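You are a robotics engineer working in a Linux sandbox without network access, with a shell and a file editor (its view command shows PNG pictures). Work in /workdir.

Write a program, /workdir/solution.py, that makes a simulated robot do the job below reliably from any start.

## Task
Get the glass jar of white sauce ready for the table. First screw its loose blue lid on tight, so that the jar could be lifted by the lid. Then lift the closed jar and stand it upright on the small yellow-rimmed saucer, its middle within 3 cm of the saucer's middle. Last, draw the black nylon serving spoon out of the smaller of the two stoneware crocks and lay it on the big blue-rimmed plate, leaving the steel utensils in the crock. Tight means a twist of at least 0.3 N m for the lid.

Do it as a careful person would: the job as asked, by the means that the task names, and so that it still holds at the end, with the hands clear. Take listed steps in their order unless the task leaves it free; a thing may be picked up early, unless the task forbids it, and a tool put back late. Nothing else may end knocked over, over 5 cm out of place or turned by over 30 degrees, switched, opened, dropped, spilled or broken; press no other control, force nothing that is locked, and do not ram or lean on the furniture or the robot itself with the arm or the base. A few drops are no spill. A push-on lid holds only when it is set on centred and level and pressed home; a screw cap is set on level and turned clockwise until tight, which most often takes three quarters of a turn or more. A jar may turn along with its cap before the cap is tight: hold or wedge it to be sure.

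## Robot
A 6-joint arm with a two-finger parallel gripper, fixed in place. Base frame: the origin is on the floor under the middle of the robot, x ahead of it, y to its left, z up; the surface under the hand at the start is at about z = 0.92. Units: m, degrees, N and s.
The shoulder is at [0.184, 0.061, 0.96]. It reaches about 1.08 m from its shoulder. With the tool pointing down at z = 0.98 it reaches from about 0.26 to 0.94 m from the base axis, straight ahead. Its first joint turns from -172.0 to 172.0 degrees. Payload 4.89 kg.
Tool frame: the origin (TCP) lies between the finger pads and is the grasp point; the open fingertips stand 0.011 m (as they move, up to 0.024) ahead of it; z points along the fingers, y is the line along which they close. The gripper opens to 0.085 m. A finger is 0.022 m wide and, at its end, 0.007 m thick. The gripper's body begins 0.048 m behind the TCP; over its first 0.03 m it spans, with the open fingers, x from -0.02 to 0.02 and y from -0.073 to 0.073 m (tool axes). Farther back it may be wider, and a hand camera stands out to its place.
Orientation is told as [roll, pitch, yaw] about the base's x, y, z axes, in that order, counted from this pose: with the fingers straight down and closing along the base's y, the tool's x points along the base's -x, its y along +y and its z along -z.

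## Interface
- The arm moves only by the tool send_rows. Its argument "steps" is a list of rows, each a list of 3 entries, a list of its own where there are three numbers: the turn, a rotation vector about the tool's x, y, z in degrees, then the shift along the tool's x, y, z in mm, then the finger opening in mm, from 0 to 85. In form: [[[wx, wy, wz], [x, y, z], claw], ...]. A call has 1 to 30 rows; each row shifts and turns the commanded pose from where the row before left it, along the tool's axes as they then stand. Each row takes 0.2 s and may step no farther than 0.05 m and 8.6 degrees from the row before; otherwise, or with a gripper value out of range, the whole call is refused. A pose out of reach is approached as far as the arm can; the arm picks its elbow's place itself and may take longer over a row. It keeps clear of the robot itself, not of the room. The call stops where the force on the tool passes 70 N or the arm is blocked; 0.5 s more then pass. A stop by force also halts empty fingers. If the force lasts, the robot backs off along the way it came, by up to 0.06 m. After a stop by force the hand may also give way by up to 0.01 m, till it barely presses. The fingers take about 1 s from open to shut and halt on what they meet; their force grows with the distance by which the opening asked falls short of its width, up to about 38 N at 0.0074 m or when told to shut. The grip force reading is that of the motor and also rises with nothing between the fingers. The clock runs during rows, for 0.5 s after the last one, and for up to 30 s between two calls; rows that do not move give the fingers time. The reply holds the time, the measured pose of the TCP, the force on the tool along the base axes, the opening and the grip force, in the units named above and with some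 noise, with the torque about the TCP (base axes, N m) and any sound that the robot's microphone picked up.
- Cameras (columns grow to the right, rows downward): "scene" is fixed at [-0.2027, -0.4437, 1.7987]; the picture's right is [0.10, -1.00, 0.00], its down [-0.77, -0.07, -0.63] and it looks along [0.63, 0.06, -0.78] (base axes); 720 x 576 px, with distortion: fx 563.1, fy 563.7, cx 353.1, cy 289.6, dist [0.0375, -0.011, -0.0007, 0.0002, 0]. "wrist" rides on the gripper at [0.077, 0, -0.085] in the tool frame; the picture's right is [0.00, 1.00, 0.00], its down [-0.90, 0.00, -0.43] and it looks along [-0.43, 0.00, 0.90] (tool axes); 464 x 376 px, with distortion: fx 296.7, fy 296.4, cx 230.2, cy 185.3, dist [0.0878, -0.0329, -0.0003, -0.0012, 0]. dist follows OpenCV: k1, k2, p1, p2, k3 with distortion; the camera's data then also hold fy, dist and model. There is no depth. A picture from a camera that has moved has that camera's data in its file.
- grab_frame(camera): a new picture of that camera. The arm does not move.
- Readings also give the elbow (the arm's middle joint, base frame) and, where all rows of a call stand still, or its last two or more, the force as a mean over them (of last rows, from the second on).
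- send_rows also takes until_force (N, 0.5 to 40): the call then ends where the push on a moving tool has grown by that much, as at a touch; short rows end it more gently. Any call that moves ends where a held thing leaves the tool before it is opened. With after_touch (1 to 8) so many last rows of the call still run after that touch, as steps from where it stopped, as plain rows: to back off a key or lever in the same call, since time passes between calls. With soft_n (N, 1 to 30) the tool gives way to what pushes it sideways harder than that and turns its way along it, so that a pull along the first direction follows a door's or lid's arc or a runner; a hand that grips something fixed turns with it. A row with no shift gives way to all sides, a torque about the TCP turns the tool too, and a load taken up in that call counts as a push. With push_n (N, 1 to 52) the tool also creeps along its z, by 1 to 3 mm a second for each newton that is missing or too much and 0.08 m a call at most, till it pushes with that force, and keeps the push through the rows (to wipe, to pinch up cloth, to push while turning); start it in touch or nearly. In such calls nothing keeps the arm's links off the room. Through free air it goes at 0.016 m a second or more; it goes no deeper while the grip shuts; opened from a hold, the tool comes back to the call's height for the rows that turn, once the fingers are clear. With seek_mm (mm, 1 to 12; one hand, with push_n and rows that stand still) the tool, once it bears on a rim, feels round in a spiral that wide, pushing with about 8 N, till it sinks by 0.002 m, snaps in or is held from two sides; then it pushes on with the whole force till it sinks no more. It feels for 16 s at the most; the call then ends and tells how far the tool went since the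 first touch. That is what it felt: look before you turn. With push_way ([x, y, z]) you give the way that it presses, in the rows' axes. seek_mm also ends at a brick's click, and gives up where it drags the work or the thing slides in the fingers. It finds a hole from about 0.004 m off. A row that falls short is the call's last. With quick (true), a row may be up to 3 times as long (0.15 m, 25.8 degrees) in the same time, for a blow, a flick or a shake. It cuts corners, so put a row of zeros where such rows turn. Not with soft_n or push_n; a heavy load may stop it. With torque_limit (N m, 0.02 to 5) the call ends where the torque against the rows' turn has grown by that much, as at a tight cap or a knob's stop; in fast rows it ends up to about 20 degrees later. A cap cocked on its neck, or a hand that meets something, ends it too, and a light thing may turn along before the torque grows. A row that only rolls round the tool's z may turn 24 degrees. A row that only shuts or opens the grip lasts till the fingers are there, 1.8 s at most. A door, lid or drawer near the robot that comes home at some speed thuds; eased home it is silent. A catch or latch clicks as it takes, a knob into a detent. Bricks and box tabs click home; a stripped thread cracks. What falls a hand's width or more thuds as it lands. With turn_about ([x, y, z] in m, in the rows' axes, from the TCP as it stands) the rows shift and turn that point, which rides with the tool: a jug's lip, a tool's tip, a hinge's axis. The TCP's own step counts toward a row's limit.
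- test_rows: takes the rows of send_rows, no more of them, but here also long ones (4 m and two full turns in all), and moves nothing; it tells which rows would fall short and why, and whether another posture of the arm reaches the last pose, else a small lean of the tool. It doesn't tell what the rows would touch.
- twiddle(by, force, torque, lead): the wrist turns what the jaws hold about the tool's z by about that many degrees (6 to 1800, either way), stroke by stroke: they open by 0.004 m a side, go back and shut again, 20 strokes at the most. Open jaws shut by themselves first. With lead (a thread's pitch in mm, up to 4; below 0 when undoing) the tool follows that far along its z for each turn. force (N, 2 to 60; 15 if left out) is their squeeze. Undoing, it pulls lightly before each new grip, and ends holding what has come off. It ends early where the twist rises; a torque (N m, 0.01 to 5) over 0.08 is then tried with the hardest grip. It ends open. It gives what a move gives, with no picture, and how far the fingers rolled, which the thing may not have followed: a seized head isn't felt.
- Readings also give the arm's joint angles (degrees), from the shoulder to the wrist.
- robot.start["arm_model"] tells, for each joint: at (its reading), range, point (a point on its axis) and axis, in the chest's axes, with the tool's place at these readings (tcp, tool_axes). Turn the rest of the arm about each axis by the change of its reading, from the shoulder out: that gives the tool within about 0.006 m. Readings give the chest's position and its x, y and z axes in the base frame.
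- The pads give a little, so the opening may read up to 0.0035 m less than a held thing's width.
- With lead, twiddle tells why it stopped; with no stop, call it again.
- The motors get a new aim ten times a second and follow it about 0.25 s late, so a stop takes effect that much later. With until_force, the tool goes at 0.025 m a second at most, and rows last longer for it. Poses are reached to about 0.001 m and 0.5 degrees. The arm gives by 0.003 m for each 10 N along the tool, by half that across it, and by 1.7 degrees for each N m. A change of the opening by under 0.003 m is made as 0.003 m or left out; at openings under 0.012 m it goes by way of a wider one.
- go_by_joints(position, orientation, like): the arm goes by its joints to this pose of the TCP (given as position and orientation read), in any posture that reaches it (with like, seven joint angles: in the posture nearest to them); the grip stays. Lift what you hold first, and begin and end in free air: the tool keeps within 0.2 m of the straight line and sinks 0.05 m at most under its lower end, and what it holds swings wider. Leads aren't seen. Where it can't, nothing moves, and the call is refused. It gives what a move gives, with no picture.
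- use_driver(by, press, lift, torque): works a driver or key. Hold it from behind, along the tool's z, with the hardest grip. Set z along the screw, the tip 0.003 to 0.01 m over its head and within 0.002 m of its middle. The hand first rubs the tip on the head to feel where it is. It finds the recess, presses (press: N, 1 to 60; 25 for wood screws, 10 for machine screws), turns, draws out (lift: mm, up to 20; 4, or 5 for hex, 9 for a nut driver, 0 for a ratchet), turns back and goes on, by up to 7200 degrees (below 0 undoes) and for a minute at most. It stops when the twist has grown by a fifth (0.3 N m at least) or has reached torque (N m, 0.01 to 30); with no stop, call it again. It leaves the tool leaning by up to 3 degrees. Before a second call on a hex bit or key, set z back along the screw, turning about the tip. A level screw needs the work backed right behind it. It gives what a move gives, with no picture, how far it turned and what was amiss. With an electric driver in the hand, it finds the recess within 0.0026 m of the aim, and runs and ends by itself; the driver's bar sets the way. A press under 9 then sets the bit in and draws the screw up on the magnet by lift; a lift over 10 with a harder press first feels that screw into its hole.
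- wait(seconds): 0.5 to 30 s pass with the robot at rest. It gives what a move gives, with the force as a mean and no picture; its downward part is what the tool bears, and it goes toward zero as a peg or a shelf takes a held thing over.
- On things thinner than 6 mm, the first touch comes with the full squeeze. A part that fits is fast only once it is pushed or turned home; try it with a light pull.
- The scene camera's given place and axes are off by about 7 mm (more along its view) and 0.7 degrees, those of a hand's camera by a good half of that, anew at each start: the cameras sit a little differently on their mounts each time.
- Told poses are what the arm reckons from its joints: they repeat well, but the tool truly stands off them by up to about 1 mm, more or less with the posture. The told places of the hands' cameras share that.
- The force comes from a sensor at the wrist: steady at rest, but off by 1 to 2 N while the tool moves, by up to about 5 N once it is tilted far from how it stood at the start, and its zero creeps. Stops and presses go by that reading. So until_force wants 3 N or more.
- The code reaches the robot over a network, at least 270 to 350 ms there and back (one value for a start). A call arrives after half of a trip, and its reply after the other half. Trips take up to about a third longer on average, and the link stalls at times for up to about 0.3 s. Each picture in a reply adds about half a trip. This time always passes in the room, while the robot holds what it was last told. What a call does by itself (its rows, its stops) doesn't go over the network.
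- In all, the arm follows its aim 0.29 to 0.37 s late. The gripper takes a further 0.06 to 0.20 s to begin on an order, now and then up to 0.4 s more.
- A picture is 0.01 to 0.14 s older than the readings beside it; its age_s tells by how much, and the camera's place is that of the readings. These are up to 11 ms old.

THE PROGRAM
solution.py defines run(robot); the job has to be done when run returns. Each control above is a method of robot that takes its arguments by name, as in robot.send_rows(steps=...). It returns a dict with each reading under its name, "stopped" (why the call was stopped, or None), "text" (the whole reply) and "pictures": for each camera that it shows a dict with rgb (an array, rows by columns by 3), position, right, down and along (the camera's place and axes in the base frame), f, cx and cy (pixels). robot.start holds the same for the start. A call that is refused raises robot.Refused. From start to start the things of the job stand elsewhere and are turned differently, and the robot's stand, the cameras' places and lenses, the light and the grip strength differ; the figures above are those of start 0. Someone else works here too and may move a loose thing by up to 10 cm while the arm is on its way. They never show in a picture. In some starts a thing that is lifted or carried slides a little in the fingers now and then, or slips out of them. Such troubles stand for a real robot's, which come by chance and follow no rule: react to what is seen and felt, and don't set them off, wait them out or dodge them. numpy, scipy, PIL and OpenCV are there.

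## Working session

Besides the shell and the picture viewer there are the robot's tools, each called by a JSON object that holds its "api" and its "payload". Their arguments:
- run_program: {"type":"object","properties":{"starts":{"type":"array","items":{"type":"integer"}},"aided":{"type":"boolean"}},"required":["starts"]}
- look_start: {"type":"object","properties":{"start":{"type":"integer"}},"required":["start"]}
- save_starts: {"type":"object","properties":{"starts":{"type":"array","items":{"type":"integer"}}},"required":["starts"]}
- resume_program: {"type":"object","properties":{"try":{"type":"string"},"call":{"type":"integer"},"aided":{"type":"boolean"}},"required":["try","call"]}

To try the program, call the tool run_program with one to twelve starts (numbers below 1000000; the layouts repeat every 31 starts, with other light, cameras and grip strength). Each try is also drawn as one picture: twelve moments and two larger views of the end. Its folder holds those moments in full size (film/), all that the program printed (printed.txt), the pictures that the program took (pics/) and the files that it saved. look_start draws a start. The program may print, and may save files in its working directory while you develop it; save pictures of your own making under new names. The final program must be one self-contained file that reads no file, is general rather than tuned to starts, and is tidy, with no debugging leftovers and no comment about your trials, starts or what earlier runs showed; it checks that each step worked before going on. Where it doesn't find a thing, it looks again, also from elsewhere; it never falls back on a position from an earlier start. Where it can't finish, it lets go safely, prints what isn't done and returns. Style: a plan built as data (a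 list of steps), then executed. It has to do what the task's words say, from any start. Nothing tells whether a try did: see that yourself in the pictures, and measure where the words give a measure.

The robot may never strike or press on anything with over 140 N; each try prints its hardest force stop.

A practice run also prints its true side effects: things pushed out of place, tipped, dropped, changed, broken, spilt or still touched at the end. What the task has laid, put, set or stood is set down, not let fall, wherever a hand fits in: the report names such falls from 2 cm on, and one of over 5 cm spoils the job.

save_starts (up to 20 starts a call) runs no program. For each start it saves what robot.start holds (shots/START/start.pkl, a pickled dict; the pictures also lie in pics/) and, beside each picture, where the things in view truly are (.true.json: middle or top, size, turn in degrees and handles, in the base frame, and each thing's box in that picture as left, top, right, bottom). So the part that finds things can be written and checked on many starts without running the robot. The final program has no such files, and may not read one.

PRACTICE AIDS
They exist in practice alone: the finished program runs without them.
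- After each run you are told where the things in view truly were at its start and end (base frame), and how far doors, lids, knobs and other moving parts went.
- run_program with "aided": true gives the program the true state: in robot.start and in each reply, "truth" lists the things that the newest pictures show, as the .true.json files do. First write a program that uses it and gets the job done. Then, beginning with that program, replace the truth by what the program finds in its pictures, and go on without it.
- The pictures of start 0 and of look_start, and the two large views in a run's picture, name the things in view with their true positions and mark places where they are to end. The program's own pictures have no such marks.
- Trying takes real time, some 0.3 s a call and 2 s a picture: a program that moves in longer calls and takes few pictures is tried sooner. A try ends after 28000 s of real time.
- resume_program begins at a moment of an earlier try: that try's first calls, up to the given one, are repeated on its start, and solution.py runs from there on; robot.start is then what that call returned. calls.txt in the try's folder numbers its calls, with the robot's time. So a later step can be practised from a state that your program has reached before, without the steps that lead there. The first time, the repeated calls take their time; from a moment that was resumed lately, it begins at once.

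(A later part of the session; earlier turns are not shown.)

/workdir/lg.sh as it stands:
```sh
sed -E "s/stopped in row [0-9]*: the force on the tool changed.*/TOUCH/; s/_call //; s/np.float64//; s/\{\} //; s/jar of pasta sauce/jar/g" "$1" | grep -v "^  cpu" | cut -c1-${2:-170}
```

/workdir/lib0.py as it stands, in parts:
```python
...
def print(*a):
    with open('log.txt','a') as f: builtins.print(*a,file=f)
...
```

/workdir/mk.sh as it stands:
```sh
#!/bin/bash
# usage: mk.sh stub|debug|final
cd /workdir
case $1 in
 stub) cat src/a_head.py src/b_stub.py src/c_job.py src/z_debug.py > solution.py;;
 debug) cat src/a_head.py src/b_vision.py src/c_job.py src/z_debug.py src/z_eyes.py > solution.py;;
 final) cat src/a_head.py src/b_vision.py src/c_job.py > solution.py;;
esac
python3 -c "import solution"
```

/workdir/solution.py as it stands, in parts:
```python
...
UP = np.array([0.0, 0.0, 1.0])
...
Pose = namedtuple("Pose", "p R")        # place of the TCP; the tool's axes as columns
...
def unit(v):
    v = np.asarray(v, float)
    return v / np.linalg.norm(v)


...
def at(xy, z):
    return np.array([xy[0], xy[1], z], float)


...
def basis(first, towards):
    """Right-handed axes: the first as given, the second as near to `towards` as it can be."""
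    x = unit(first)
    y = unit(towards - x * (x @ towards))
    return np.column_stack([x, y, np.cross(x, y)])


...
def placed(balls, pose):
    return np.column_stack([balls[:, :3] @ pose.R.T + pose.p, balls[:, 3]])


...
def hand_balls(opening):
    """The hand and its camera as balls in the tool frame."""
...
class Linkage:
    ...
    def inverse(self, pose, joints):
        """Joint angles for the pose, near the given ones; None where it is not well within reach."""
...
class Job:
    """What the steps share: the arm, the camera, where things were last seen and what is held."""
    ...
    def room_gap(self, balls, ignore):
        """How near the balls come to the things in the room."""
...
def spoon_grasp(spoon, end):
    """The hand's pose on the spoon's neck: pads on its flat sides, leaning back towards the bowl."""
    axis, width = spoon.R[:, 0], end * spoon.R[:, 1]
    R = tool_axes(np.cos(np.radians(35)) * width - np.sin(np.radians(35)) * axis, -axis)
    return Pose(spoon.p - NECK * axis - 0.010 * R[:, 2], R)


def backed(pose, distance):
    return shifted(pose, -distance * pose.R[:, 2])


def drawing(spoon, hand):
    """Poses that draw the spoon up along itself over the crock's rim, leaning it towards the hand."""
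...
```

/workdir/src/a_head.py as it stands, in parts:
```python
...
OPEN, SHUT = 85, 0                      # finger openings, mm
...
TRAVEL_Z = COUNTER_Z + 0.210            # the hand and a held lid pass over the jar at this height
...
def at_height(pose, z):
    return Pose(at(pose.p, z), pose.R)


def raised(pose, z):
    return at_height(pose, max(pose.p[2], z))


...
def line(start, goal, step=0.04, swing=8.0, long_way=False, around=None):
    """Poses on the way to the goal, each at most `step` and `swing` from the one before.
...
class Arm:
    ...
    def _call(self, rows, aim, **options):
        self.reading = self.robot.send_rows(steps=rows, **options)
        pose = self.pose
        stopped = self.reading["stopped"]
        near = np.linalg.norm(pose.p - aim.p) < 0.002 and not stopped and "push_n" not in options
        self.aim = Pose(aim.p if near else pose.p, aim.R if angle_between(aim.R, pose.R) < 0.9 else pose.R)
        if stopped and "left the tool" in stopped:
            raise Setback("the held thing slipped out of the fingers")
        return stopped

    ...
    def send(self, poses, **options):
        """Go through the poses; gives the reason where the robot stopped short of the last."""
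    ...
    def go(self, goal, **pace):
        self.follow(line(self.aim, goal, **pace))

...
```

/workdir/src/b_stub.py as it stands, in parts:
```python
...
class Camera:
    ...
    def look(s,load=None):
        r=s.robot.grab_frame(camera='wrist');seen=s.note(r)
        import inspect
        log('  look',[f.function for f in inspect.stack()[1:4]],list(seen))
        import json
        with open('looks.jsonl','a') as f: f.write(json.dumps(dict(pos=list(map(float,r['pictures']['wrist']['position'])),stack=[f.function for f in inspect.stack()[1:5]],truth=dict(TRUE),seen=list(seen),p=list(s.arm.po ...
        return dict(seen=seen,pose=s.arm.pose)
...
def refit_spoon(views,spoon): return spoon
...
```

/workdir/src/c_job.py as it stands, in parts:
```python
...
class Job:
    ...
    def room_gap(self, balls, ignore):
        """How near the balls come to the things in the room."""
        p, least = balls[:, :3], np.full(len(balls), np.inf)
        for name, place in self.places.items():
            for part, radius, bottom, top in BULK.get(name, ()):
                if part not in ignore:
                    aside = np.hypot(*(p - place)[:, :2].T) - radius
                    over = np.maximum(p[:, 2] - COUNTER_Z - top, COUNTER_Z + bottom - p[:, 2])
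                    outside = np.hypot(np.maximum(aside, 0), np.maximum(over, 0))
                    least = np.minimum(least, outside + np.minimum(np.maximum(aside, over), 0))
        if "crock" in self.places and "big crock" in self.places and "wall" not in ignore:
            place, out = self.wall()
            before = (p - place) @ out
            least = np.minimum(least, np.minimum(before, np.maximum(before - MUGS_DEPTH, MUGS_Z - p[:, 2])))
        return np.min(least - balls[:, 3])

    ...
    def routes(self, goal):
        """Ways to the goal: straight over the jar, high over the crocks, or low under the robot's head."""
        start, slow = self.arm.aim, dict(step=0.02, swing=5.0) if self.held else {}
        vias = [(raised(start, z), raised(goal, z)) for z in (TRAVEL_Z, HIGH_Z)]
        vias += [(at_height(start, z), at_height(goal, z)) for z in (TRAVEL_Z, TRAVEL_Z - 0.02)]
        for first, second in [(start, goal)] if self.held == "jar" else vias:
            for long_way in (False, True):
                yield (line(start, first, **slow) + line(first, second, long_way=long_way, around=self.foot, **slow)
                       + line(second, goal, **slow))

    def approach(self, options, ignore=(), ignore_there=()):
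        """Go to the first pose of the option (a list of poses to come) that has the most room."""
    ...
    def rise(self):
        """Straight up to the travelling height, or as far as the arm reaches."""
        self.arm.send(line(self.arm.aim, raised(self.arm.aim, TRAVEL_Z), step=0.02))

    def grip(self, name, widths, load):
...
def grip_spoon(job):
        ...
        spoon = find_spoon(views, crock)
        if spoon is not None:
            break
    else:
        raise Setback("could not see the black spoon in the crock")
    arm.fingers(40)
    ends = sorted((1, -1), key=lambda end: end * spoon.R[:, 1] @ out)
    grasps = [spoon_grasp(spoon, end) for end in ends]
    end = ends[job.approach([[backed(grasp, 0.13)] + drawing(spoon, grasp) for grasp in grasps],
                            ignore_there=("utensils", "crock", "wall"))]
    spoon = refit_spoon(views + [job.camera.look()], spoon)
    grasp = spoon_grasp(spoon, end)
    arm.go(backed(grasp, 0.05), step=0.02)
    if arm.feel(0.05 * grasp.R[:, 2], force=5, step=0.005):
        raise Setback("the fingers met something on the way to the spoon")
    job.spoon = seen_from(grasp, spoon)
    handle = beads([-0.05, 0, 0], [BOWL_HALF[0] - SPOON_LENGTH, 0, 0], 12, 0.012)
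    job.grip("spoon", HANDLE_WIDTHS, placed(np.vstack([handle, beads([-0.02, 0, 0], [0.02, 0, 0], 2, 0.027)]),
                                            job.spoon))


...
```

```bash
cd /workdir; bash lg.sh runs/014_start4/log.txt 200 | sed -n '/STEP screw/,/STEP lift/p' | grep -v "'push_n': 46} 3" ; bash lg.sh runs/014_start4/log.txt 250 | sed -n '/STEP lift/,$p' | head -60;  bash lg.sh runs/014_start2/log.txt 200 | head -8
```

```text
STEP screw the lid tight
    4 t 91.5 p [0.3596, -0.6872, 1.1629] F [0.2, -0.4, -0.2] Tz 0.0 w 0.0851 0.0 j7 22.4
    approach option 0 of 54 cpu 1.7
     moved jar [0.371, -0.627, 0.999] [0.374, -0.626, 0.999] -20.0 0
     moved lid [0.371, -0.627, 1.111] [0.374, -0.626, 1.077] 114.0 0
  look ['sight', 'sight_from_above', 'reach_round_lid'] ['jar', 'saucer', 'serving spoon', 'dinner plate', 'lid', 'slotted turner', 'small stoneware crock', 'geranium pot', 'blind cord pull']
    10 t 95.5 p [0.3742, -0.627, 1.1141] F [-0.8, 0.8, 0.8] Tz 0.0 w 0.0851 0.1 j7 -30.5
    approach option 2 of 18 cpu 0.1
  look ['confirm', 'reach_round_lid', 'screw_lid_tight'] ['jar', 'saucer', 'serving spoon', 'dinner plate', 'lid', 'slotted turner', 'small stoneware crock']
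    {'until_force': 5} 30 t 102.7 p [0.3747, -0.6266, 1.0365] F [0.2, 0.9, 0.5] Tz 0.01 w 0.0851 0.4 j7 -30.4 TOUCH
    {'push_n': 46} 6 t 104.8 p [0.3746, -0.6272, 1.0356] F [3.4, 2.2, 44.2] Tz -0.01 w 0.0865 2.2 j7 -30.5
    {'push_n': 2} 6 t 127.5 p [0.3733, -0.6257, 1.0343] F [-0.6, 2.2, 2.8] Tz 0.04 w 0.0856 0.2 j7 164.3
    5 t 129.4 p [0.374, -0.6277, 1.1286] F [-0.1, 0.5, -0.2] Tz -0.01 w 0.0851 0.1 j7 164.4
    4 t 133.4 p [0.343, -0.5743, 1.1639] F [-0.8, 1.1, 0.3] Tz 0.0 w 0.0851 0.0 j7 162.1
    approach option 0 of 54 cpu 1.9
  look ['sight', 'sight_from_above', 'reach_round_lid'] ['jar', 'saucer', 'serving spoon', 'dinner plate', 'lid', 'slotted turner', 'small stoneware crock']
    27 t 140.7 p [0.3747, -0.627, 1.1152] F [-0.2, 0.3, 0.5] Tz 0.01 w 0.0851 0.0 j7 -30.8
    approach option 2 of 18 cpu 0.1
  look ['confirm', 'reach_round_lid', 'screw_lid_tight'] ['jar', 'saucer', 'serving spoon', 'dinner plate', 'lid', 'slotted turner', 'small stoneware crock']
    {'until_force': 5} 30 t 148.2 p [0.3749, -0.6266, 1.0346] F [-0.3, 0.9, 1.0] Tz 0.01 w 0.0851 0.5 j7 -30.8 TOUCH
    {'push_n': 46} 6 t 150.3 p [0.3751, -0.6277, 1.0337] F [0.3, 2.8, 46.2] Tz 0.0 w 0.0869 2.0 j7 -30.7
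    {'push_n': 2} 6 t 162.0 p [0.3742, -0.6272, 1.0333] F [-0.5, 0.2, 2.6] Tz 0.03 w 0.0856 0.4 j7 59.1
    5 t 163.3 p [0.3743, -0.6271, 1.0768] F [-0.3, 0.4, 0.2] Tz 0.0 w 0.0851 0.1 j7 59.2 stopped in row 3: the held thing left the tool; the commanded pose is now the measured one
SETBACK Setback('the held thing slipped out of the fingers')
    1 t 164.4 p [0.3743, -0.6271, 1.0766] F [-0.4, 0.6, 0.1] Tz -0.01 w 0.0851 0.1 j7 59.2
    3 t 166.0 p [0.3743, -0.6268, 1.1301] F [-0.1, 0.1, -0.2] Tz 0.0 w 0.0851 0.0 j7 59.2
STEP screw the lid tight
    4 t 170.1 p [0.3321, -0.6704, 1.1629] F [0.1, 0.5, -0.2] Tz -0.02 w 0.0851 0.1 j7 51.8
    approach option 0 of 54 cpu 2.1
  look ['sight', 'sight_from_above', 'reach_round_lid'] ['jar', 'saucer', 'serving spoon', 'dinner plate', 'lid', 'slotted turner', 'small stoneware crock', 'geranium pot', 'blind cord pull']
    14 t 174.8 p [0.375, -0.6262, 1.114] F [-0.2, 0.2, 0.0] Tz 0.02 w 0.0851 0.0 j7 -31.2
    approach option 2 of 18 cpu 0.1
  look ['confirm', 'reach_round_lid', 'screw_lid_tight'] ['jar', 'saucer', 'serving spoon', 'dinner plate', 'lid', 'slotted turner', 'small stoneware crock']
    {'until_force': 5} 30 t 182.3 p [0.3749, -0.6264, 1.0337] F [-0.1, 0.5, 1.2] Tz 0.01 w 0.0856 0.1 j7 -31.1 TOUCH
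    {'push_n': 46} 6 t 184.4 p [0.3753, -0.6269, 1.0327] F [0.8, 1.5, 44.6] Tz 0.02 w 0.0865 1.9 j7 -31.1
    {'push_n': 2} 6 t 189.7 p [0.3748, -0.6263, 1.0333] F [-0.1, 0.4, 3.2] Tz 0.07 w 0.0856 0.1 j7 -1.0
    5 t 191.0 p [0.3747, -0.6265, 1.0767] F [-0.4, 0.5, 0.6] Tz 0.0 w 0.0851 0.0 j7 -1.0 stopped in row 3: the held thing left the tool; the commanded pose is now the measured one
SETBACK Setback('the held thing slipped out of the fingers')
    1 t 192.1 p [0.3747, -0.6265, 1.0766] F [-0.3, 0.3, 0.1] Tz 0.01 w 0.0851 0.0 j7 -1.0
    3 t 193.7 p [0.3748, -0.6269, 1.1302] F [0.0, 0.6, 0.2] Tz 0.01 w 0.0851 0.0 j7 -1.0
STEP screw the lid tight
    8 t 198.8 p [0.3513, -0.6828, 1.1627] F [0.4, 0.2, 0.0] Tz 0.03 w 0.0851 0.1 j7 33.9
    approach option 3 of 54 cpu 2.2
  look ['sight', 'sight_from_above', 'reach_round_lid'] ['jar', 'saucer', 'serving spoon', 'dinner plate', 'lid', 'slotted turner', 'small stoneware crock', 'geranium pot', 'blind cord pull']
    11 t 202.9 p [0.3753, -0.6268, 1.1145] F [-0.1, 0.3, -0.2] Tz 0.01 w 0.0851 0.1 j7 -31.0
    approach option 2 of 18 cpu 0.1
  look ['confirm', 'reach_round_lid', 'screw_lid_tight'] ['jar', 'saucer', 'serving spoon', 'dinner plate', 'lid', 'slotted turner', 'small stoneware crock']
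    {'until_force': 5} 30 t 210.3 p [0.3742, -0.626, 1.0334] F [-0.1, 0.6, 0.8] Tz 0.01 w 0.0856 0.4 j7 -31.0 TOUCH
    {'push_n': 46} 6 t 212.4 p [0.3749, -0.6267, 1.0327] F [0.0, 3.3, 45.9] Tz 0.01 w 0.0865 1.6 j7 -31.0
    {'push_n': 2} 6 t 217.7 p [0.3749, -0.6259, 1.0333] F [-0.3, 1.2, 3.2] Tz 0.02 w 0.0851 0.8 j7 -0.9
    5 t 219.6 p [0.3748, -0.6257, 1.1295] F [-0.6, 0.5, 0.0] Tz -0.01 w 0.0851 0.0 j7 -0.8
STEP lift the jar
STEP lift the jar
    17 t 226.8 p [0.3113, -0.7535, 1.1625] F [-0.2, 0.2, 0.7] Tz 0.03 w 0.0851 0.1 j7 -105.1
    approach option 10 of 54 cpu 2.5
  look ['sight', 'sight_from_above', 'lift_jar'] ['jar', 'saucer', 'serving spoon', 'dinner plate', 'lid', 'geranium pot', 'slotted turner', 'blind cord pull', 'hot tap', 'small stoneware crock']
    8 t 230.2 p [0.429, -0.5982, 1.1626] F [-0.7, -0.1, 0.1] Tz 0.03 w 0.0851 0.1 j7 -92.4
    approach option 0 of 54 cpu 0.0
  look ['sight', 'sight_from_above', 'reach_round_lid'] ['jar', 'saucer', 'serving spoon', 'dinner plate', 'lid', 'slotted turner', 'small stoneware crock', 'poppy mug', 'big stoneware crock', 'spatula']
    14 t 234.8 p [0.3746, -0.6268, 1.1134] F [-0.4, 0.2, 0.3] Tz 0.02 w 0.0851 0.0 j7 -10.8
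    approach option 0 of 54 cpu 0.0
  look ['confirm', 'reach_round_lid', 'lift_jar'] ['jar', 'saucer', 'serving spoon', 'dinner plate', 'lid', 'slotted turner', 'small stoneware crock']
    burden   t 237.2 p [0.3747, -0.6267, 1.1134] F [-0.2, 0.5, 0.6] Tz 0.01 w 0.0851 0.0 j7 -10.9
    {'until_force': 6} 13 t 240.8 p [0.3747, -0.627, 1.0765] F [-0.3, 0.8, 0.4] Tz 0.01 w 0.0851 0.0 j7 -10.9
    1 t 243.1 p [0.3754, -0.6267, 1.0768] F [0.5, 1.5, 0.3] Tz 0.01 w 0.0605 37.3 j7 -10.9
    5 t 245.1 p [0.3745, -0.6272, 1.1149] F [-0.1, -0.1, -6.5] Tz 0.0 w 0.0605 37.4 j7 -10.9
    burden   t 246.9 p [0.3745, -0.6271, 1.1148] F [-0.1, 0.0, -6.6] Tz 0.01 w 0.0605 36.5 j7 -10.9
STEP stand the jar on the saucer
    13 t 250.8 p [0.2575, -0.7809, 1.1144] F [-0.2, 0.1, -6.2] Tz 0.01 w 0.0605 37.0 j7 -9.7
    approach option 0 of 18 cpu 0.0
     moved jar [0.375, -0.627, 0.999] [0.258, -0.781, 1.036] -105.0 0
     moved lid [0.375, -0.627, 1.074] [0.258, -0.781, 1.112] 120.0 0
  look ['sight', 'stand_jar_on_saucer', 'g'] ['jar', 'saucer', 'serving spoon', 'dinner plate', 'lid', 'hot tap', 'geranium pot', 'tap spout', 'slotted turner']
    {'until_force': 5} 22 t 255.8 p [0.2572, -0.7809, 1.0847] F [0.3, 0.5, -5.3] Tz 0.01 w 0.0605 36.8 j7 -9.7 TOUCH
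    1 t 257.6 p [0.2572, -0.781, 1.0847] F [0.3, 0.4, 0.5] Tz 0.01 w 0.0851 0.1 j7 -9.7
    3 t 259.1 p [0.2571, -0.7804, 1.1301] F [-0.1, 0.5, 0.4] Tz 0.01 w 0.0851 0.2 j7 -9.7
STEP check the jar on the saucer
    18 t 266.2 p [0.1991, -0.7636, 1.1628] F [-0.2, 0.2, 0.3] Tz -0.02 w 0.0851 0.1 j7 103.5
    approach option 11 of 54 cpu 1.9
     moved jar [0.258, -0.781, 1.036] [0.257, -0.781, 1.006] -105.0 0
     moved lid [0.258, -0.781, 1.112] [0.257, -0.781, 1.082] 120.0 0
  look ['sight', 'sight_from_above', 'check_jar'] ['jar', 'saucer', 'serving spoon', 'dinner plate', 'lid', 'hot tap', 'tap spout', 'geranium pot']
STEP take hold of the black spoon
    23 t 272.6 p [0.5292, -0.5432, 1.2594] F [-2.3, 1.6, 0.4] Tz -0.04 w 0.0851 0.0 j7 -22.4
    approach option 0 of 2 cpu 0.0
  look ['grip_spoon', 'g', 'run'] ['jar', 'saucer', 'serving spoon', 'dinner plate', 'slotted turner', 'poppy mug', 'small stoneware crock', 'spatula', 'copper hook', 'big stoneware crock', 'lid']
    6 t 275.6 p [0.4975, -0.6072, 1.2597] F [-1.7, 1.1, 0.4] Tz -0.12 w 0.0851 0.1 j7 -50.2
    approach option 0 of 2 cpu 0.0
     moved copper hook [0.717, -0.696, 1.567] [0.671, -0.742, 1.567] 135.0 0
  look ['grip_spoon', 'g', 'run'] ['jar', 'saucer', 'serving spoon', 'dinner plate', 'slotted turner', 'poppy mug', 'small stoneware crock', 'lid', 'blind cord pull', 'copper hook']
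    6 t 278.6 p [0.4899, -0.6779, 1.2593] F [-1.9, 0.8, 0.2] Tz -0.14 w 0.0851 0.1 j7 -81.2
    approach option 0 of 2 cpu 0.0
     moved copper hook [0.671, -0.742, 1.567] [0.622, -0.791, 1.567] 135.0 0
  look ['grip_spoon', 'g', 'run'] ['jar', 'saucer', 'serving spoon', 'dinner plate', 'slotted turner', 'poppy mug', 'lid', 'blind cord pull', 'small stoneware crock', 'copper hook']
     spoon {'name': 'serving spoon', 'centre': [0.685, -0.696, 1.077], 'size': [0.338, 0.053, 0.009], 'yaw': -130.0, 'tilt': 62, 'foot_top_z': [0.926, 1.228], 'handles': [[0.718, -0.657, 0.981]]}
    1 t 281.1 p [0.49, -0.6778, 1.2594] F [-1.6, 0.6, -0.1] Tz -0.13 w 0.0396 0.1 j7 -81.1
SETBACK Setback('there is no clear way for the arm')
    1 t 282.4 p [0.49, -0.6778, 1.2594] F [-1.6, 0.6, 0.5] Tz -0.12 w 0.0396 0.0 j7 -81.1
    6 t 284.5 p [0.4163, -0.6828, 1.3269] F [-1.9, 0.6, -0.5] Tz -0.13 w 0.0396 0.0 j7 -89.7
    1 t 285.7 p [0.4164, -0.6827, 1.3268] F [-1.0, 0.8, -0.1] Tz -0.13 w 0.0396 0.0 j7 -89.8
STEP take hold of the black spoon
    11 t 289.2 p [0.5294, -0.5431, 1.2599] F [-2.0, 1.6, 0.8] Tz -0.06 w 0.0396 0.0 j7 -22.3
    approach option 0 of 2 cpu 0.0
     moved copper hook [0.622, -0.791, 1.567] [0.717, -0.696, 1.567] 135.0 0
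  look ['grip_spoon', 'g', 'run'] ['jar', 'saucer', 'serving spoon', 'dinner plate', 'slotted turner', 'poppy mug', 'small stoneware crock', 'spatula', 'copper hook', 'big stoneware crock', 'lid']
    6 t 292.2 p [0.4976, -0.6069, 1.2598] F [-2.0, 1.3, 0.6] Tz -0.12 w 0.0396 0.1 j7 -50.1
    approach option 0 of 2 cpu 0.0
     moved copper hook [0.717, -0.696, 1.567] [0.671, -0.742, 1.567] 135.0 0
  look ['grip_spoon', 'g', 'run'] ['jar', 'saucer', 'serving spoon', 'dinner plate', 'slotted turner', 'poppy mug', 'small stoneware crock', 'lid', 'blind cord pull', 'copper hook']
    6 t 295.2 p [0.4895, -0.6779, 1.2598] F [-1.5, 0.2, 0.1] Tz -0.06 w 0.0396 0.0 j7 -81.2
    approach option 0 of 2 cpu 0.0
     moved copper hook [0.671, -0.742, 1.567] [0.622, -0.791, 1.567] 135.0 0
STEP find the things
    1 t 1.0 p [-0.0856, -0.5534, 1.2044] F [0.1, 0.0, -0.1] Tz 0.0 w 0.0853 0.1 j7 61.7
    change_posture   t 7.2 p [0.2765, -0.4061, 1.2698] F [0.5, -0.3, 0.0] Tz 0.01 w 0.0853 0.0 j7 -16.7
    test_rows says no
    test_rows says no
    test_rows says no
    test_rows says no
    test_rows says no
```

```bash
cd /workdir; bash lg.sh runs/014_start4/log.txt 200 | sed -n '/STEP set the lid/,/STEP screw/p' | grep -v look; cat > off.py <<'E'
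import pickle,numpy as np,importlib,sys
import solution as S
from solution import *
class Fake:
    class Refused(Exception): pass
    def __init__(s,n): s.start=pickle.load(open(f'shots/{n}/start.pkl','rb'));s.start['truth']=[]
    def test_rows(s,steps): return {}
def setup(n):
    import json,glob
    job=Job(Fake(n));T={}
    for f in glob.glob(f'shots/{n}/pics/*.true.json'):
        for t in json.load(open(f))['things']: T.setdefault(t['name'],t)
    u,nn=unit([1,1,0]),unit([1,-1,0]);c=at(T['serving spoon']['centre'],0)+0.029*u-0.015*nn
    job.places={'crock':c,'big crock':c+0.185*u+0.02*nn,'plate':at(T['dinner plate']['centre'],0),'saucer':at(T['saucer']['centre'],0),'jar':at(T['saucer']['centre'],0)}
    a=unit([-0.302,-0.360,0.883]);spoon=Pose(np.array(T['serving spoon']['centre'])+0.125*a,basis(a,np.cross(UP,a)))
    return job,spoon
if __name__=='__main__':
  for n in (3,4,1):
    job,spoon=setup(n);job.arm.opening=40
    for end in (1,-1):
        g=spoon_grasp(spoon,end);q=np.array([-55,-5,0,80,75,90,0.])
        for pose in [backed(g,0.13)]+drawing(spoon,g):
            j=job.arm.linkage.inverse(pose,q)
            print(n,end,pose.p.round(3),pose.R[:,2].round(2),None if j is None else j.round(0),[round(job.room_gap(placed(hand_balls(0.04),pose),ig),3) for ig in ((),('utensils',),('utensils','crock','wall'))])
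            if j is not None:q=j
E
python3 off.py
```

```text
STEP set the lid on the jar
    16 t 63.3 p [0.3593, -0.687, 1.1519] F [-0.7, -0.3, 0.2] Tz -0.02 w 0.0607 37.7 j7 22.2
    approach option 1 of 18 cpu 0.2
     moved lid [0.155, -0.552, 0.927] [0.359, -0.686, 1.138] 115.0 10
    3 t 65.7 p [0.3591, -0.687, 1.152] F [-0.5, -0.1, 0.1] Tz -0.02 w 0.0607 37.4 j7 22.2
    approach option 0 of 18 cpu 0.0
     hold [-0.0015 -0.0002  0.007 ]
    4 t 68.0 p [0.3705, -0.626, 1.1246] F [-0.8, 0.0, -0.5] Tz 0.0 w 0.0607 37.8 j7 25.7
     moved lid [0.359, -0.686, 1.138] [0.371, -0.627, 1.111] 115.0 0
     hold [-0.0009  0.0007  0.0066]
    3 t 70.0 p [0.3696, -0.6264, 1.1038] F [-0.5, 0.7, 0.4] Tz 0.0 w 0.0607 37.4 j7 25.6
    {'until_force': 4} 12 t 72.0 p [0.3697, -0.6263, 1.0989] F [-0.6, 0.6, 1.2] Tz -0.01 w 0.0607 37.2 j7 25.6 TOUCH
    {'push_n': 8, 'seek_mm': 5} 4 t 84.3 p [0.3741, -0.6249, 1.0911] F [0.2, 1.8, 0.6] Tz -0.01 w 0.0607 36.9 j7 26.5 the tool went since the first touch: [0.0045, 0.0011, -0.0073] stopped in row 4: i
    1 t 86.1 p [0.374, -0.6249, 1.0911] F [-0.2, 0.8, 0.1] Tz -0.01 w 0.0851 0.0 j7 26.5
    2 t 87.4 p [0.3742, -0.6253, 1.1294] F [-0.7, 0.0, -0.2] Tz -0.02 w 0.0851 0.1 j7 26.5
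STEP screw the lid tight
3 1 [ 0.481 -0.606  1.21 ] [ 0.8  -0.32 -0.51] [-80.  15.   0.  91. 147.  43.  -7.] [np.float64(-0.009), np.float64(0.095), np.float64(0.215)]
3 1 [ 0.585 -0.648  1.144] [ 0.8  -0.32 -0.51] [-72.  30.   0.  81. 158.  49.   2.] [np.float64(-0.05), np.float64(0.01), np.float64(0.134)]
3 1 [ 0.567 -0.67   1.197] [ 0.8  -0.32 -0.51] [-74.  29.   0.  74. 149.  47.   0.] [np.float64(-0.047), np.float64(0.04), np.float64(0.176)]
3 1 [ 0.536 -0.68   1.249] [ 0.82 -0.39 -0.43] [-77.  26.   0.  74. 153.  45.   3.] [np.float64(0.005), np.float64(0.036), np.float64(0.227)]
3 1 [ 0.492 -0.676  1.297] [ 0.82 -0.47 -0.32] [-80.  22.   0.  78. 162.  43.   9.] [np.float64(0.025), np.float64(0.025), np.float64(0.279)]
3 1 [ 0.439 -0.66   1.337] [ 0.81 -0.55 -0.2 ] [-85.  17.   0.  84. 173.  40.  15.] [np.float64(0.031), np.float64(0.031), np.float64(0.269)]
3 -1 [ 0.656 -0.754  1.21 ] [-0.45  0.73 -0.51] None [np.float64(-0.267), np.float64(-0.267), np.float64(0.198)]
3 -1 [ 0.597 -0.659  1.144] [-0.45  0.73 -0.51] None [np.float64(-0.156), np.float64(-0.156), np.float64(0.133)]
3 -1 [ 0.579 -0.68   1.197] [-0.45  0.73 -0.51] None [np.float64(-0.161), np.float64(-0.161), np.float64(0.176)]
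3 -1 [ 0.574 -0.712  1.249] [-0.52  0.74 -0.43] None [np.float64(-0.191), np.float64(-0.191), np.float64(0.225)]
3 -1 [ 0.585 -0.755  1.297] [-0.61  0.73 -0.32] None [np.float64(-0.241), np.float64(-0.241), np.float64(0.268)]
3 -1 [ 0.611 -0.804  1.337] [-0.68  0.71 -0.2 ] None [np.float64(-0.301), np.float64(-0.301), np.float64(0.31)]
4 1 [ 0.552 -0.676  1.21 ] [ 0.8  -0.32 -0.51] [-75.  28.   0.  73. 146.  46.  -1.] [np.float64(-0.009), np.float64(0.095), np.float64(0.215)]
4 1 [ 0.656 -0.718  1.144] [ 0.8  -0.32 -0.51] [-68.  44.   0.  57. 151.  51.   5.] [np.float64(-0.05), np.float64(0.01), np.float64(0.134)]
4 1 [ 0.638 -0.74   1.197] [ 0.8  -0.32 -0.51] [-70.  44.   0.  49. 142.  50.   3.] [np.float64(-0.047), np.float64(0.04), np.float64(0.176)]
4 1 [ 0.607 -0.75   1.249] [ 0.82 -0.39 -0.43] [-72.  42.   0.  49. 146.  49.   7.] [np.float64(0.005), np.float64(0.036), np.float64(0.227)]
4 1 [ 0.563 -0.746  1.297] [ 0.82 -0.47 -0.32] [-75.  37.   0.  56. 157.  47.  12.] [np.float64(0.025), np.float64(0.025), np.float64(0.251)]
4 1 [ 0.51  -0.73   1.337] [ 0.81 -0.55 -0.2 ] [-79.  31.   0.  65. 169.  46.  17.] [np.float64(0.031), np.float64(0.031), np.float64(0.249)]
4 -1 [ 0.727 -0.824  1.21 ] [-0.45  0.73 -0.51] None [np.float64(-0.267), np.float64(-0.267), np.float64(0.198)]
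4 -1 [ 0.668 -0.729  1.144] [-0.45  0.73 -0.51] None [np.float64(-0.156), np.float64(-0.156), np.float64(0.133)]
4 -1 [ 0.65  -0.75   1.197] [-0.45  0.73 -0.51] None [np.float64(-0.161), np.float64(-0.161), np.float64(0.176)]
4 -1 [ 0.645 -0.782  1.249] [-0.52  0.74 -0.43] None [np.float64(-0.191), np.float64(-0.191), np.float64(0.225)]
4 -1 [ 0.656 -0.825  1.297] [-0.61  0.73 -0.32] None [np.float64(-0.241), np.float64(-0.241), np.float64(0.268)]
4 -1 [ 0.682 -0.874  1.337] [-0.68  0.71 -0.2 ] None [np.float64(-0.301), np.float64(-0.301), np.float64(0.31)]
1 1 [ 0.552 -0.676  1.21 ] [ 0.8  -0.32 -0.51] [-75.  28.   0.  73. 146.  46.  -1.] [np.float64(-0.009), np.float64(0.095), np.float64(0.196)]
1 1 [ 0.656 -0.718  1.144] [ 0.8  -0.32 -0.51] [-68.  44.   0.  57. 151.  51.   5.] [np.float64(-0.05), np.float64(0.01), np.float64(0.134)]
1 1 [ 0.638 -0.74   1.197] [ 0.8  -0.32 -0.51] [-70.  44.   0.  49. 142.  50.   3.] [np.float64(-0.047), np.float64(0.04), np.float64(0.176)]
1 1 [ 0.607 -0.75   1.249] [ 0.82 -0.39 -0.43] [-72.  42.   0.  49. 146.  49.   7.] [np.float64(0.005), np.float64(0.036), np.float64(0.227)]
1 1 [ 0.563 -0.746  1.297] [ 0.82 -0.47 -0.32] [-75.  37.   0.  56. 157.  47.  12.] [np.float64(0.025), np.float64(0.025), np.float64(0.266)]
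1 1 [ 0.51  -0.73   1.337] [ 0.81 -0.55 -0.2 ] [-79.  31.   0.  65. 169.  46.  17.] [np.float64(0.031), np.float64(0.031), np.float64(0.247)]
1 -1 [ 0.727 -0.824  1.21 ] [-0.45  0.73 -0.51] None [np.float64(-0.267), np.float64(-0.267), np.float64(0.198)]
1 -1 [ 0.668 -0.729  1.144] [-0.45  0.73 -0.51] None [np.float64(-0.156), np.float64(-0.156), np.float64(0.133)]
1 -1 [ 0.65  -0.75   1.197] [-0.45  0.73 -0.51] None [np.float64(-0.161), np.float64(-0.161), np.float64(0.176)]
1 -1 [ 0.645 -0.782  1.249] [-0.52  0.74 -0.43] None [np.float64(-0.191), np.float64(-0.191), np.float64(0.225)]
1 -1 [ 0.656 -0.825  1.297] [-0.61  0.73 -0.32] None [np.float64(-0.241), np.float64(-0.241), np.float64(0.268)]
1 -1 [ 0.682 -0.874  1.337] [-0.68  0.71 -0.2 ] None [np.float64(-0.301), np.float64(-0.301), np.float64(0.31)]
```

```bash
cd /workdir; python3 - <<'E'
s=open('src/a_head.py').read()
s=s.replace('''        if stopped and "left the tool" in stopped:''','''        if stopped and "left the tool" in stopped and self.opening == SHUT:''')
open('src/a_head.py','w').write(s)
s=open('src/c_job.py').read()
s=s.replace('''        self.arm.send(line(self.arm.aim, raised(self.arm.aim, TRAVEL_Z), step=0.02))
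''','''        for _ in range(2):
            if not self.arm.send(line(self.arm.aim, raised(self.arm.aim, TRAVEL_Z), step=0.02)):
                break
''')
s=s.replace('''    end = ends[job.approach([[backed(grasp, 0.13)] + drawing(spoon, grasp) for grasp in grasps],
                            ignore_there=("utensils", "crock", "wall"))]
    spoon = refit_spoon(views + [job.camera.look()], spoon)
    grasp = spoon_grasp(spoon, end)
    arm.go(backed(grasp, 0.05), step=0.02)
''','''    end = ends[job.approach([[backed(grasp, 0.17)] + drawing(spoon, grasp) for grasp in grasps],
                            ignore_there=("utensils", "crock"))]
    arm.go(backed(spoon_grasp(spoon, end), 0.09), step=0.02)
    spoon = refit_spoon(views + [job.camera.look()], spoon)
    grasp = spoon_grasp(spoon, end)
    arm.go(backed(grasp, 0.05), step=0.02)
''')
s=s.replace(''' and "wall" not in ignore:''',':')
open('src/c_job.py','w').write(s)
E
./mk.sh stub
```

```text
(no output)
```

{"api": "run_program", "payload": {"starts": [3,1,19], "aided": true}}

```text
start 3: the program ran to its end; ended at 255 s after 143 calls; force stops 0; side effects: none; picture: runs/015_start3/film.png
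truly, at the start (base frame, m): jar of pasta sauce middle [0.333, -0.466, 0.999], turned -122.0 degrees; saucer middle [0.132, -0.674, 0.929], turned 73.0 degrees; serving spoon middle [0.614, -0.626, 1.077], turned -130.0 degrees; dinner plate middle [0.518, -0.199, 0.932], turned 51.0 degrees; lid middle [0.225, -0.341, 0.927], turned 135.0 degrees
truly, at the end (base frame, m): jar of pasta sauce middle [0.133, -0.673, 1.006], turned -160.0 degrees; saucer middle [0.132, -0.674, 0.929], turned 73.0 degrees; serving spoon middle [0.494, -0.178, 0.948], turned -28.0 degrees; dinner plate middle [0.518, -0.199, 0.932], turned 51.0 degrees; spatula middle [0.785, -0.449, 1.069], turned 29.0 degrees; slotted turner middle [0.742, -0.509, 1.092], turned -151.0 degrees; slotted turner middle [0.6, -0.575, 1.073], turned 116.0 degrees; big stoneware crock middle [0.769, -0.479, 1.023], turned 135.0 degrees; serving spoon middle [0.646, -0.582, 1.064], turned 1.0 degrees; small stoneware crock middle [0.624, -0.595, 1.016], turned 135.0 degrees; poppy mug middle [0.753, -0.52, 1.473], turned -133.0 degrees
truly, parts that move: sink-side top drawer slides from 0 (shut) to 420 (open) mm: 0 at the start, 0 to 0 on the way, 0 at the end
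Done: the closed jar stands on the saucer and the black spoon lies on the plate.

start 1: the program ran to its end; ended at 271 s after 152 calls; force stops 0; side effects: none; picture: runs/015_start1/film.png
truly, at the start (base frame, m): jar of pasta sauce middle [0.487, -0.445, 0.999], turned 16.0 degrees; saucer middle [0.231, -0.539, 0.929], turned -92.0 degrees; serving spoon middle [0.685, -0.696, 1.077], turned -130.0 degrees; dinner plate middle [0.669, -0.208, 0.932], turned 135.0 degrees; lid middle [0.351, -0.356, 0.927], turned 135.0 degrees
truly, at the end (base frame, m): jar of pasta sauce middle [0.231, -0.54, 1.006], turned -24.0 degrees; saucer middle [0.231, -0.539, 0.929], turned -92.0 degrees; serving spoon middle [0.64, -0.194, 0.948], turned 0.0 degrees; dinner plate middle [0.669, -0.208, 0.932], turned 135.0 degrees; spatula middle [0.855, -0.519, 1.07], turned 29.0 degrees; big stoneware crock middle [0.84, -0.55, 1.023], turned 135.0 degrees; slotted turner middle [0.812, -0.58, 1.092], turned -151.0 degrees
check the spoon on the plate: there is no clear way for the arm
getting clear: the arm did not get where it was sent (it fell short)
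check the spoon on the plate: there is no clear way for the arm
getting clear: the arm did not get where it was sent (it fell short)
check the spoon on the plate: there is no clear way for the arm
getting clear: the arm did not get where it was sent (it fell short)
check the spoon on the plate: there is no clear way for the arm
getting clear: the arm did not get where it was sent (it fell short)
Not done: check the spoon on the plate.

start 19: the program ran to its end; ended at 265 s after 146 calls; force stops 0; side effects: none; picture: runs/015_start19/film.png
truly, at the start (base frame, m): jar of pasta sauce middle [0.308, -0.404, 0.999], turned 102.0 degrees; saucer middle [0.24, -0.63, 0.929], turned 53.0 degrees; serving spoon middle [0.614, -0.626, 1.077], turned -130.0 degrees; dinner plate middle [0.438, -0.18, 0.932], turned -38.0 degrees; lid middle [0.265, -0.301, 0.927], turned 135.0 degrees; slotted turner middle [0.6, -0.576, 1.073], turned 117.0 degrees
truly, at the end (base frame, m): jar of pasta sauce middle [0.24, -0.63, 1.006], turned 69.0 degrees; saucer middle [0.24, -0.63, 0.929], turned 53.0 degrees; serving spoon middle [0.411, -0.166, 0.948], turned -22.0 degrees; dinner plate middle [0.438, -0.18, 0.932], turned -38.0 degrees; spatula middle [0.785, -0.449, 1.07], turned 29.0 degrees; slotted turner middle [0.6, -0.575, 1.073], turned 116.0 degrees; slotted turner middle [0.742, -0.509, 1.092], turned -151.0 degrees; big stoneware crock middle [0.769, -0.479, 1.023], turned 135.0 degrees; serving spoon middle [0.646, -0.582, 1.064], turned 1.0 degrees
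Done: the closed jar stands on the saucer and the black spoon lies on the plate.
```

```bash
cd /workdir; bash lg.sh runs/015_start1/log.txt 230 | sed -n '/STEP take hold/,$p' | grep -v "look \[" | head -50
```

```text
STEP take hold of the black spoon
    15 t 189.9 p [0.5295, -0.5433, 1.2589] F [-0.3, -0.9, 0.8] Tz 0.14 w 0.0852 0.0 j7 -22.6
    approach option 0 of 2 cpu 0.0
    6 t 192.9 p [0.4976, -0.6071, 1.2595] F [0.7, -0.9, 0.9] Tz 0.12 w 0.0852 0.0 j7 -50.4
    approach option 0 of 2 cpu 0.0
    6 t 195.9 p [0.4901, -0.6782, 1.2596] F [0.8, -2.2, 0.9] Tz 0.3 w 0.0852 0.0 j7 -81.4
    approach option 0 of 2 cpu 0.0
     spoon {'name': 'serving spoon', 'centre': [0.685, -0.696, 1.077], 'size': [0.338, 0.053, 0.009], 'yaw': -130.0, 'tilt': 62, 'foot_top_z': [0.926, 1.228], 'handles': [[0.718, -0.657, 0.981]]}
    1 t 198.2 p [0.4902, -0.6781, 1.2597] F [0.7, -2.0, 1.1] Tz 0.28 w 0.0404 0.0 j7 -81.4
    10 t 201.6 p [0.5196, -0.6629, 1.2308] F [0.3, -1.1, 1.9] Tz 0.17 w 0.0404 0.0 j7 -3.5
    approach option 0 of 2 cpu 0.2
    5 t 203.5 p [0.5837, -0.6885, 1.1897] F [0.0, -0.8, 2.6] Tz 0.15 w 0.0404 0.1 j7 1.0
    3 t 205.6 p [0.6157, -0.7014, 1.1697] F [0.2, -0.6, 1.4] Tz 0.12 w 0.0404 0.1 j7 3.0
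    {'until_force': 5} 10 t 208.5 p [0.6553, -0.7182, 1.1442] F [0.5, -0.3, 1.6] Tz 0.07 w 0.0404 0.0 j7 5.1
    1 t 210.4 p [0.6553, -0.7182, 1.1443] F [0.6, 0.0, 1.7] Tz 0.04 w 0.0044 39.8 j7 4.7
STEP draw the spoon out of the crock
    24 t 216.4 p [0.5098, -0.726, 1.3383] F [0.2, -0.7, 1.5] Tz 0.12 w 0.0044 38.8 j7 16.8
    8 t 218.9 p [0.4158, -0.6092, 1.3387] F [0.3, -1.2, 2.1] Tz 0.17 w 0.0044 39.8 j7 13.4
STEP lay the spoon on the plate
    30 t 227.1 p [0.7019, -0.2496, 1.1496] F [0.1, 0.7, -0.8] Tz -0.01 w 0.0044 39.3 j7 -8.0
    6 t 229.2 p [0.7161, -0.2032, 1.0778] F [0.5, 0.4, -0.6] Tz -0.05 w 0.0044 39.0 j7 -3.3
    approach option 5 of 36 cpu 0.6
     moved serving spoon [0.685, -0.696, 1.077] [0.641, -0.207, 1.066] -1.0 115
     moved slotted turner [0.671, -0.647, 1.073] [0.812, -0.58, 1.092] -151.0 60
    5 t 231.6 p [0.7161, -0.2036, 1.0373] F [-0.2, 0.7, -0.3] Tz 0.01 w 0.0044 39.3 j7 -3.4
    {'until_force': 3} 30 t 237.5 p [0.7153, -0.2029, 0.9695] F [-0.6, 1.4, 0.9] Tz 0.05 w 0.0044 39.0 j7 -3.3 TOUCH
    1 t 239.0 p [0.7153, -0.2029, 0.9695] F [-0.2, 1.0, 0.5] Tz 0.03 w 0.014 0.2 j7 -3.3
    1 t 240.4 p [0.7153, -0.2029, 0.9695] F [-0.2, 1.1, 0.5] Tz 0.02 w 0.022 0.1 j7 -3.3
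    1 t 241.7 p [0.7153, -0.2029, 0.9695] F [-0.5, 1.1, 0.7] Tz 0.04 w 0.032 0.4 j7 -3.3
    11 t 244.9 p [0.7472, -0.181, 1.0164] F [-0.6, 0.6, -0.3] Tz 0.01 w 0.032 0.0 j7 -1.1
    6 t 247.0 p [0.7467, -0.1806, 1.1127] F [-0.2, 0.9, -0.2] Tz 0.03 w 0.032 0.0 j7 -1.3 out of reach, approached as far as the arm can: row 6 (row 6: joint 3 at its end (1 is at the shoulder); short by 0.017 m and 0.0 
    1 t 248.9 p [0.7464, -0.1806, 1.1131] F [-0.3, 1.5, 0.1] Tz 0.07 w 0.0852 0.0 j7 -1.2
STEP check the spoon on the plate
SETBACK Setback('there is no clear way for the arm')
    1 t 253.8 p [0.7465, -0.1806, 1.1131] F [-0.4, 1.7, 0.1] Tz 0.09 w 0.0404 0.1 j7 -1.2
    5 t 254.9 p [0.7468, -0.1797, 1.114] F [0.0, 1.0, -0.6] Tz 0.02 w 0.0404 0.0 j7 -1.3 out of reach, approached as far as the arm can: row 1 (row 1: joint 3 at its end (1 is at the shoulder); short by 0.019 m and 0.0 
STEP check the spoon on the plate
SETBACK Setback('there is no clear way for the arm')
    1 t 259.1 p [0.7468, -0.1798, 1.114] F [-0.2, 0.9, -0.4] Tz 0.02 w 0.0404 0.1 j7 -1.3
    5 t 260.2 p [0.7465, -0.1781, 1.1161] F [-0.2, 0.6, -0.3] Tz -0.01 w 0.0404 0.1 j7 -1.2 out of reach, approached as far as the arm can: row 1 (row 1: joint 3 at its end (1 is at the shoulder); short by 0.019 m and 0.0 
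STEP check the spoon on the plate
SETBACK Setback('there is no clear way for the arm')
    1 t 264.3 p [0.7465, -0.1781, 1.116] F [-0.5, 0.7, -0.1] Tz 0.01 w 0.0404 0.0 j7 -1.2
    5 t 265.4 p [0.7468, -0.1777, 1.1169] F [-0.4, 0.8, -0.2] Tz 0.01 w 0.0404 0.1 j7 -1.3 out of reach, approached as far as the arm can: row 1 (row 1: joint 3 at its end (1 is at the shoulder); short by 0.019 m and 0.0 
STEP check the spoon on the plate
SETBACK Setback('there is no clear way for the arm')
    1 t 269.4 p [0.7467, -0.1778, 1.1169] F [-0.7, 1.0, -0.2] Tz 0.04 w 0.0404 0.1 j7 -1.3
    5 t 270.6 p [0.747, -0.177, 1.1189] F [-0.4, 0.8, -0.4] Tz 0.02 w 0.0404 0.0 j7 -1.3 out of reach, approached as far as the arm can: row 1 (row 1: joint 3 at its end (1 is at the shoulder); short by 0.019 m and 0.0 
```

View /workdir/runs/015_start1/film.png

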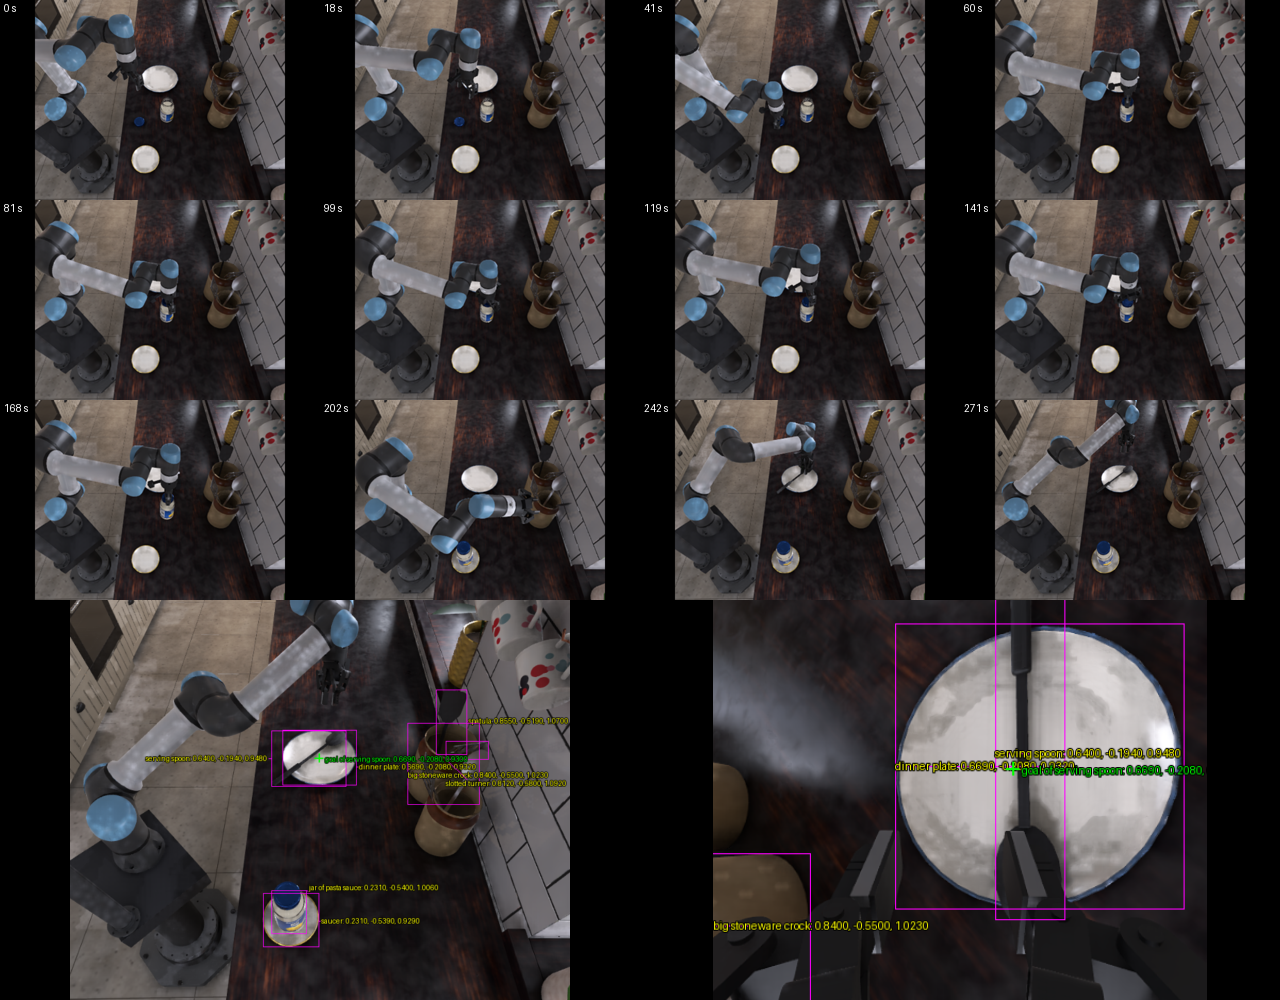

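```bash
cd /workdir; python3 - <<'E'
s=open('src/c_job.py').read()
s=s.replace('''        for _ in range(2):
            if not self.arm.send(line(self.arm.aim, raised(self.arm.aim, TRAVEL_Z), step=0.02)):
                break
''','''        arm = self.arm
        for _ in range(2):
            way = line(arm.aim, raised(arm.aim, TRAVEL_Z), step=0.015)
            if not arm.send([pose for pose in way if arm.linkage.inverse(pose, arm.joints) is not None]):
                break
''')
s=s.replace('''        vias += [(at_height(start, z), at_height(goal, z)) for z in (TRAVEL_Z, TRAVEL_Z - 0.02)]
        for first, second in [(start, goal)] if self.held == "jar" else vias:
''','''        vias += [(at_height(start, TRAVEL_Z), at_height(goal, TRAVEL_Z)), (start, goal)]
        for first, second in vias[-1:] if self.held == "jar" else vias:
''')
s=s.replace('''"""Ways to the goal: straight over the jar, high over the crocks, or low under the robot's head."""''','''"""Ways to the goal: over the jar, high over the crocks, low under the robot's head, or direct."""''')
open('src/c_job.py','w').write(s)
E
./mk.sh stub
```

```text
(no output)
```

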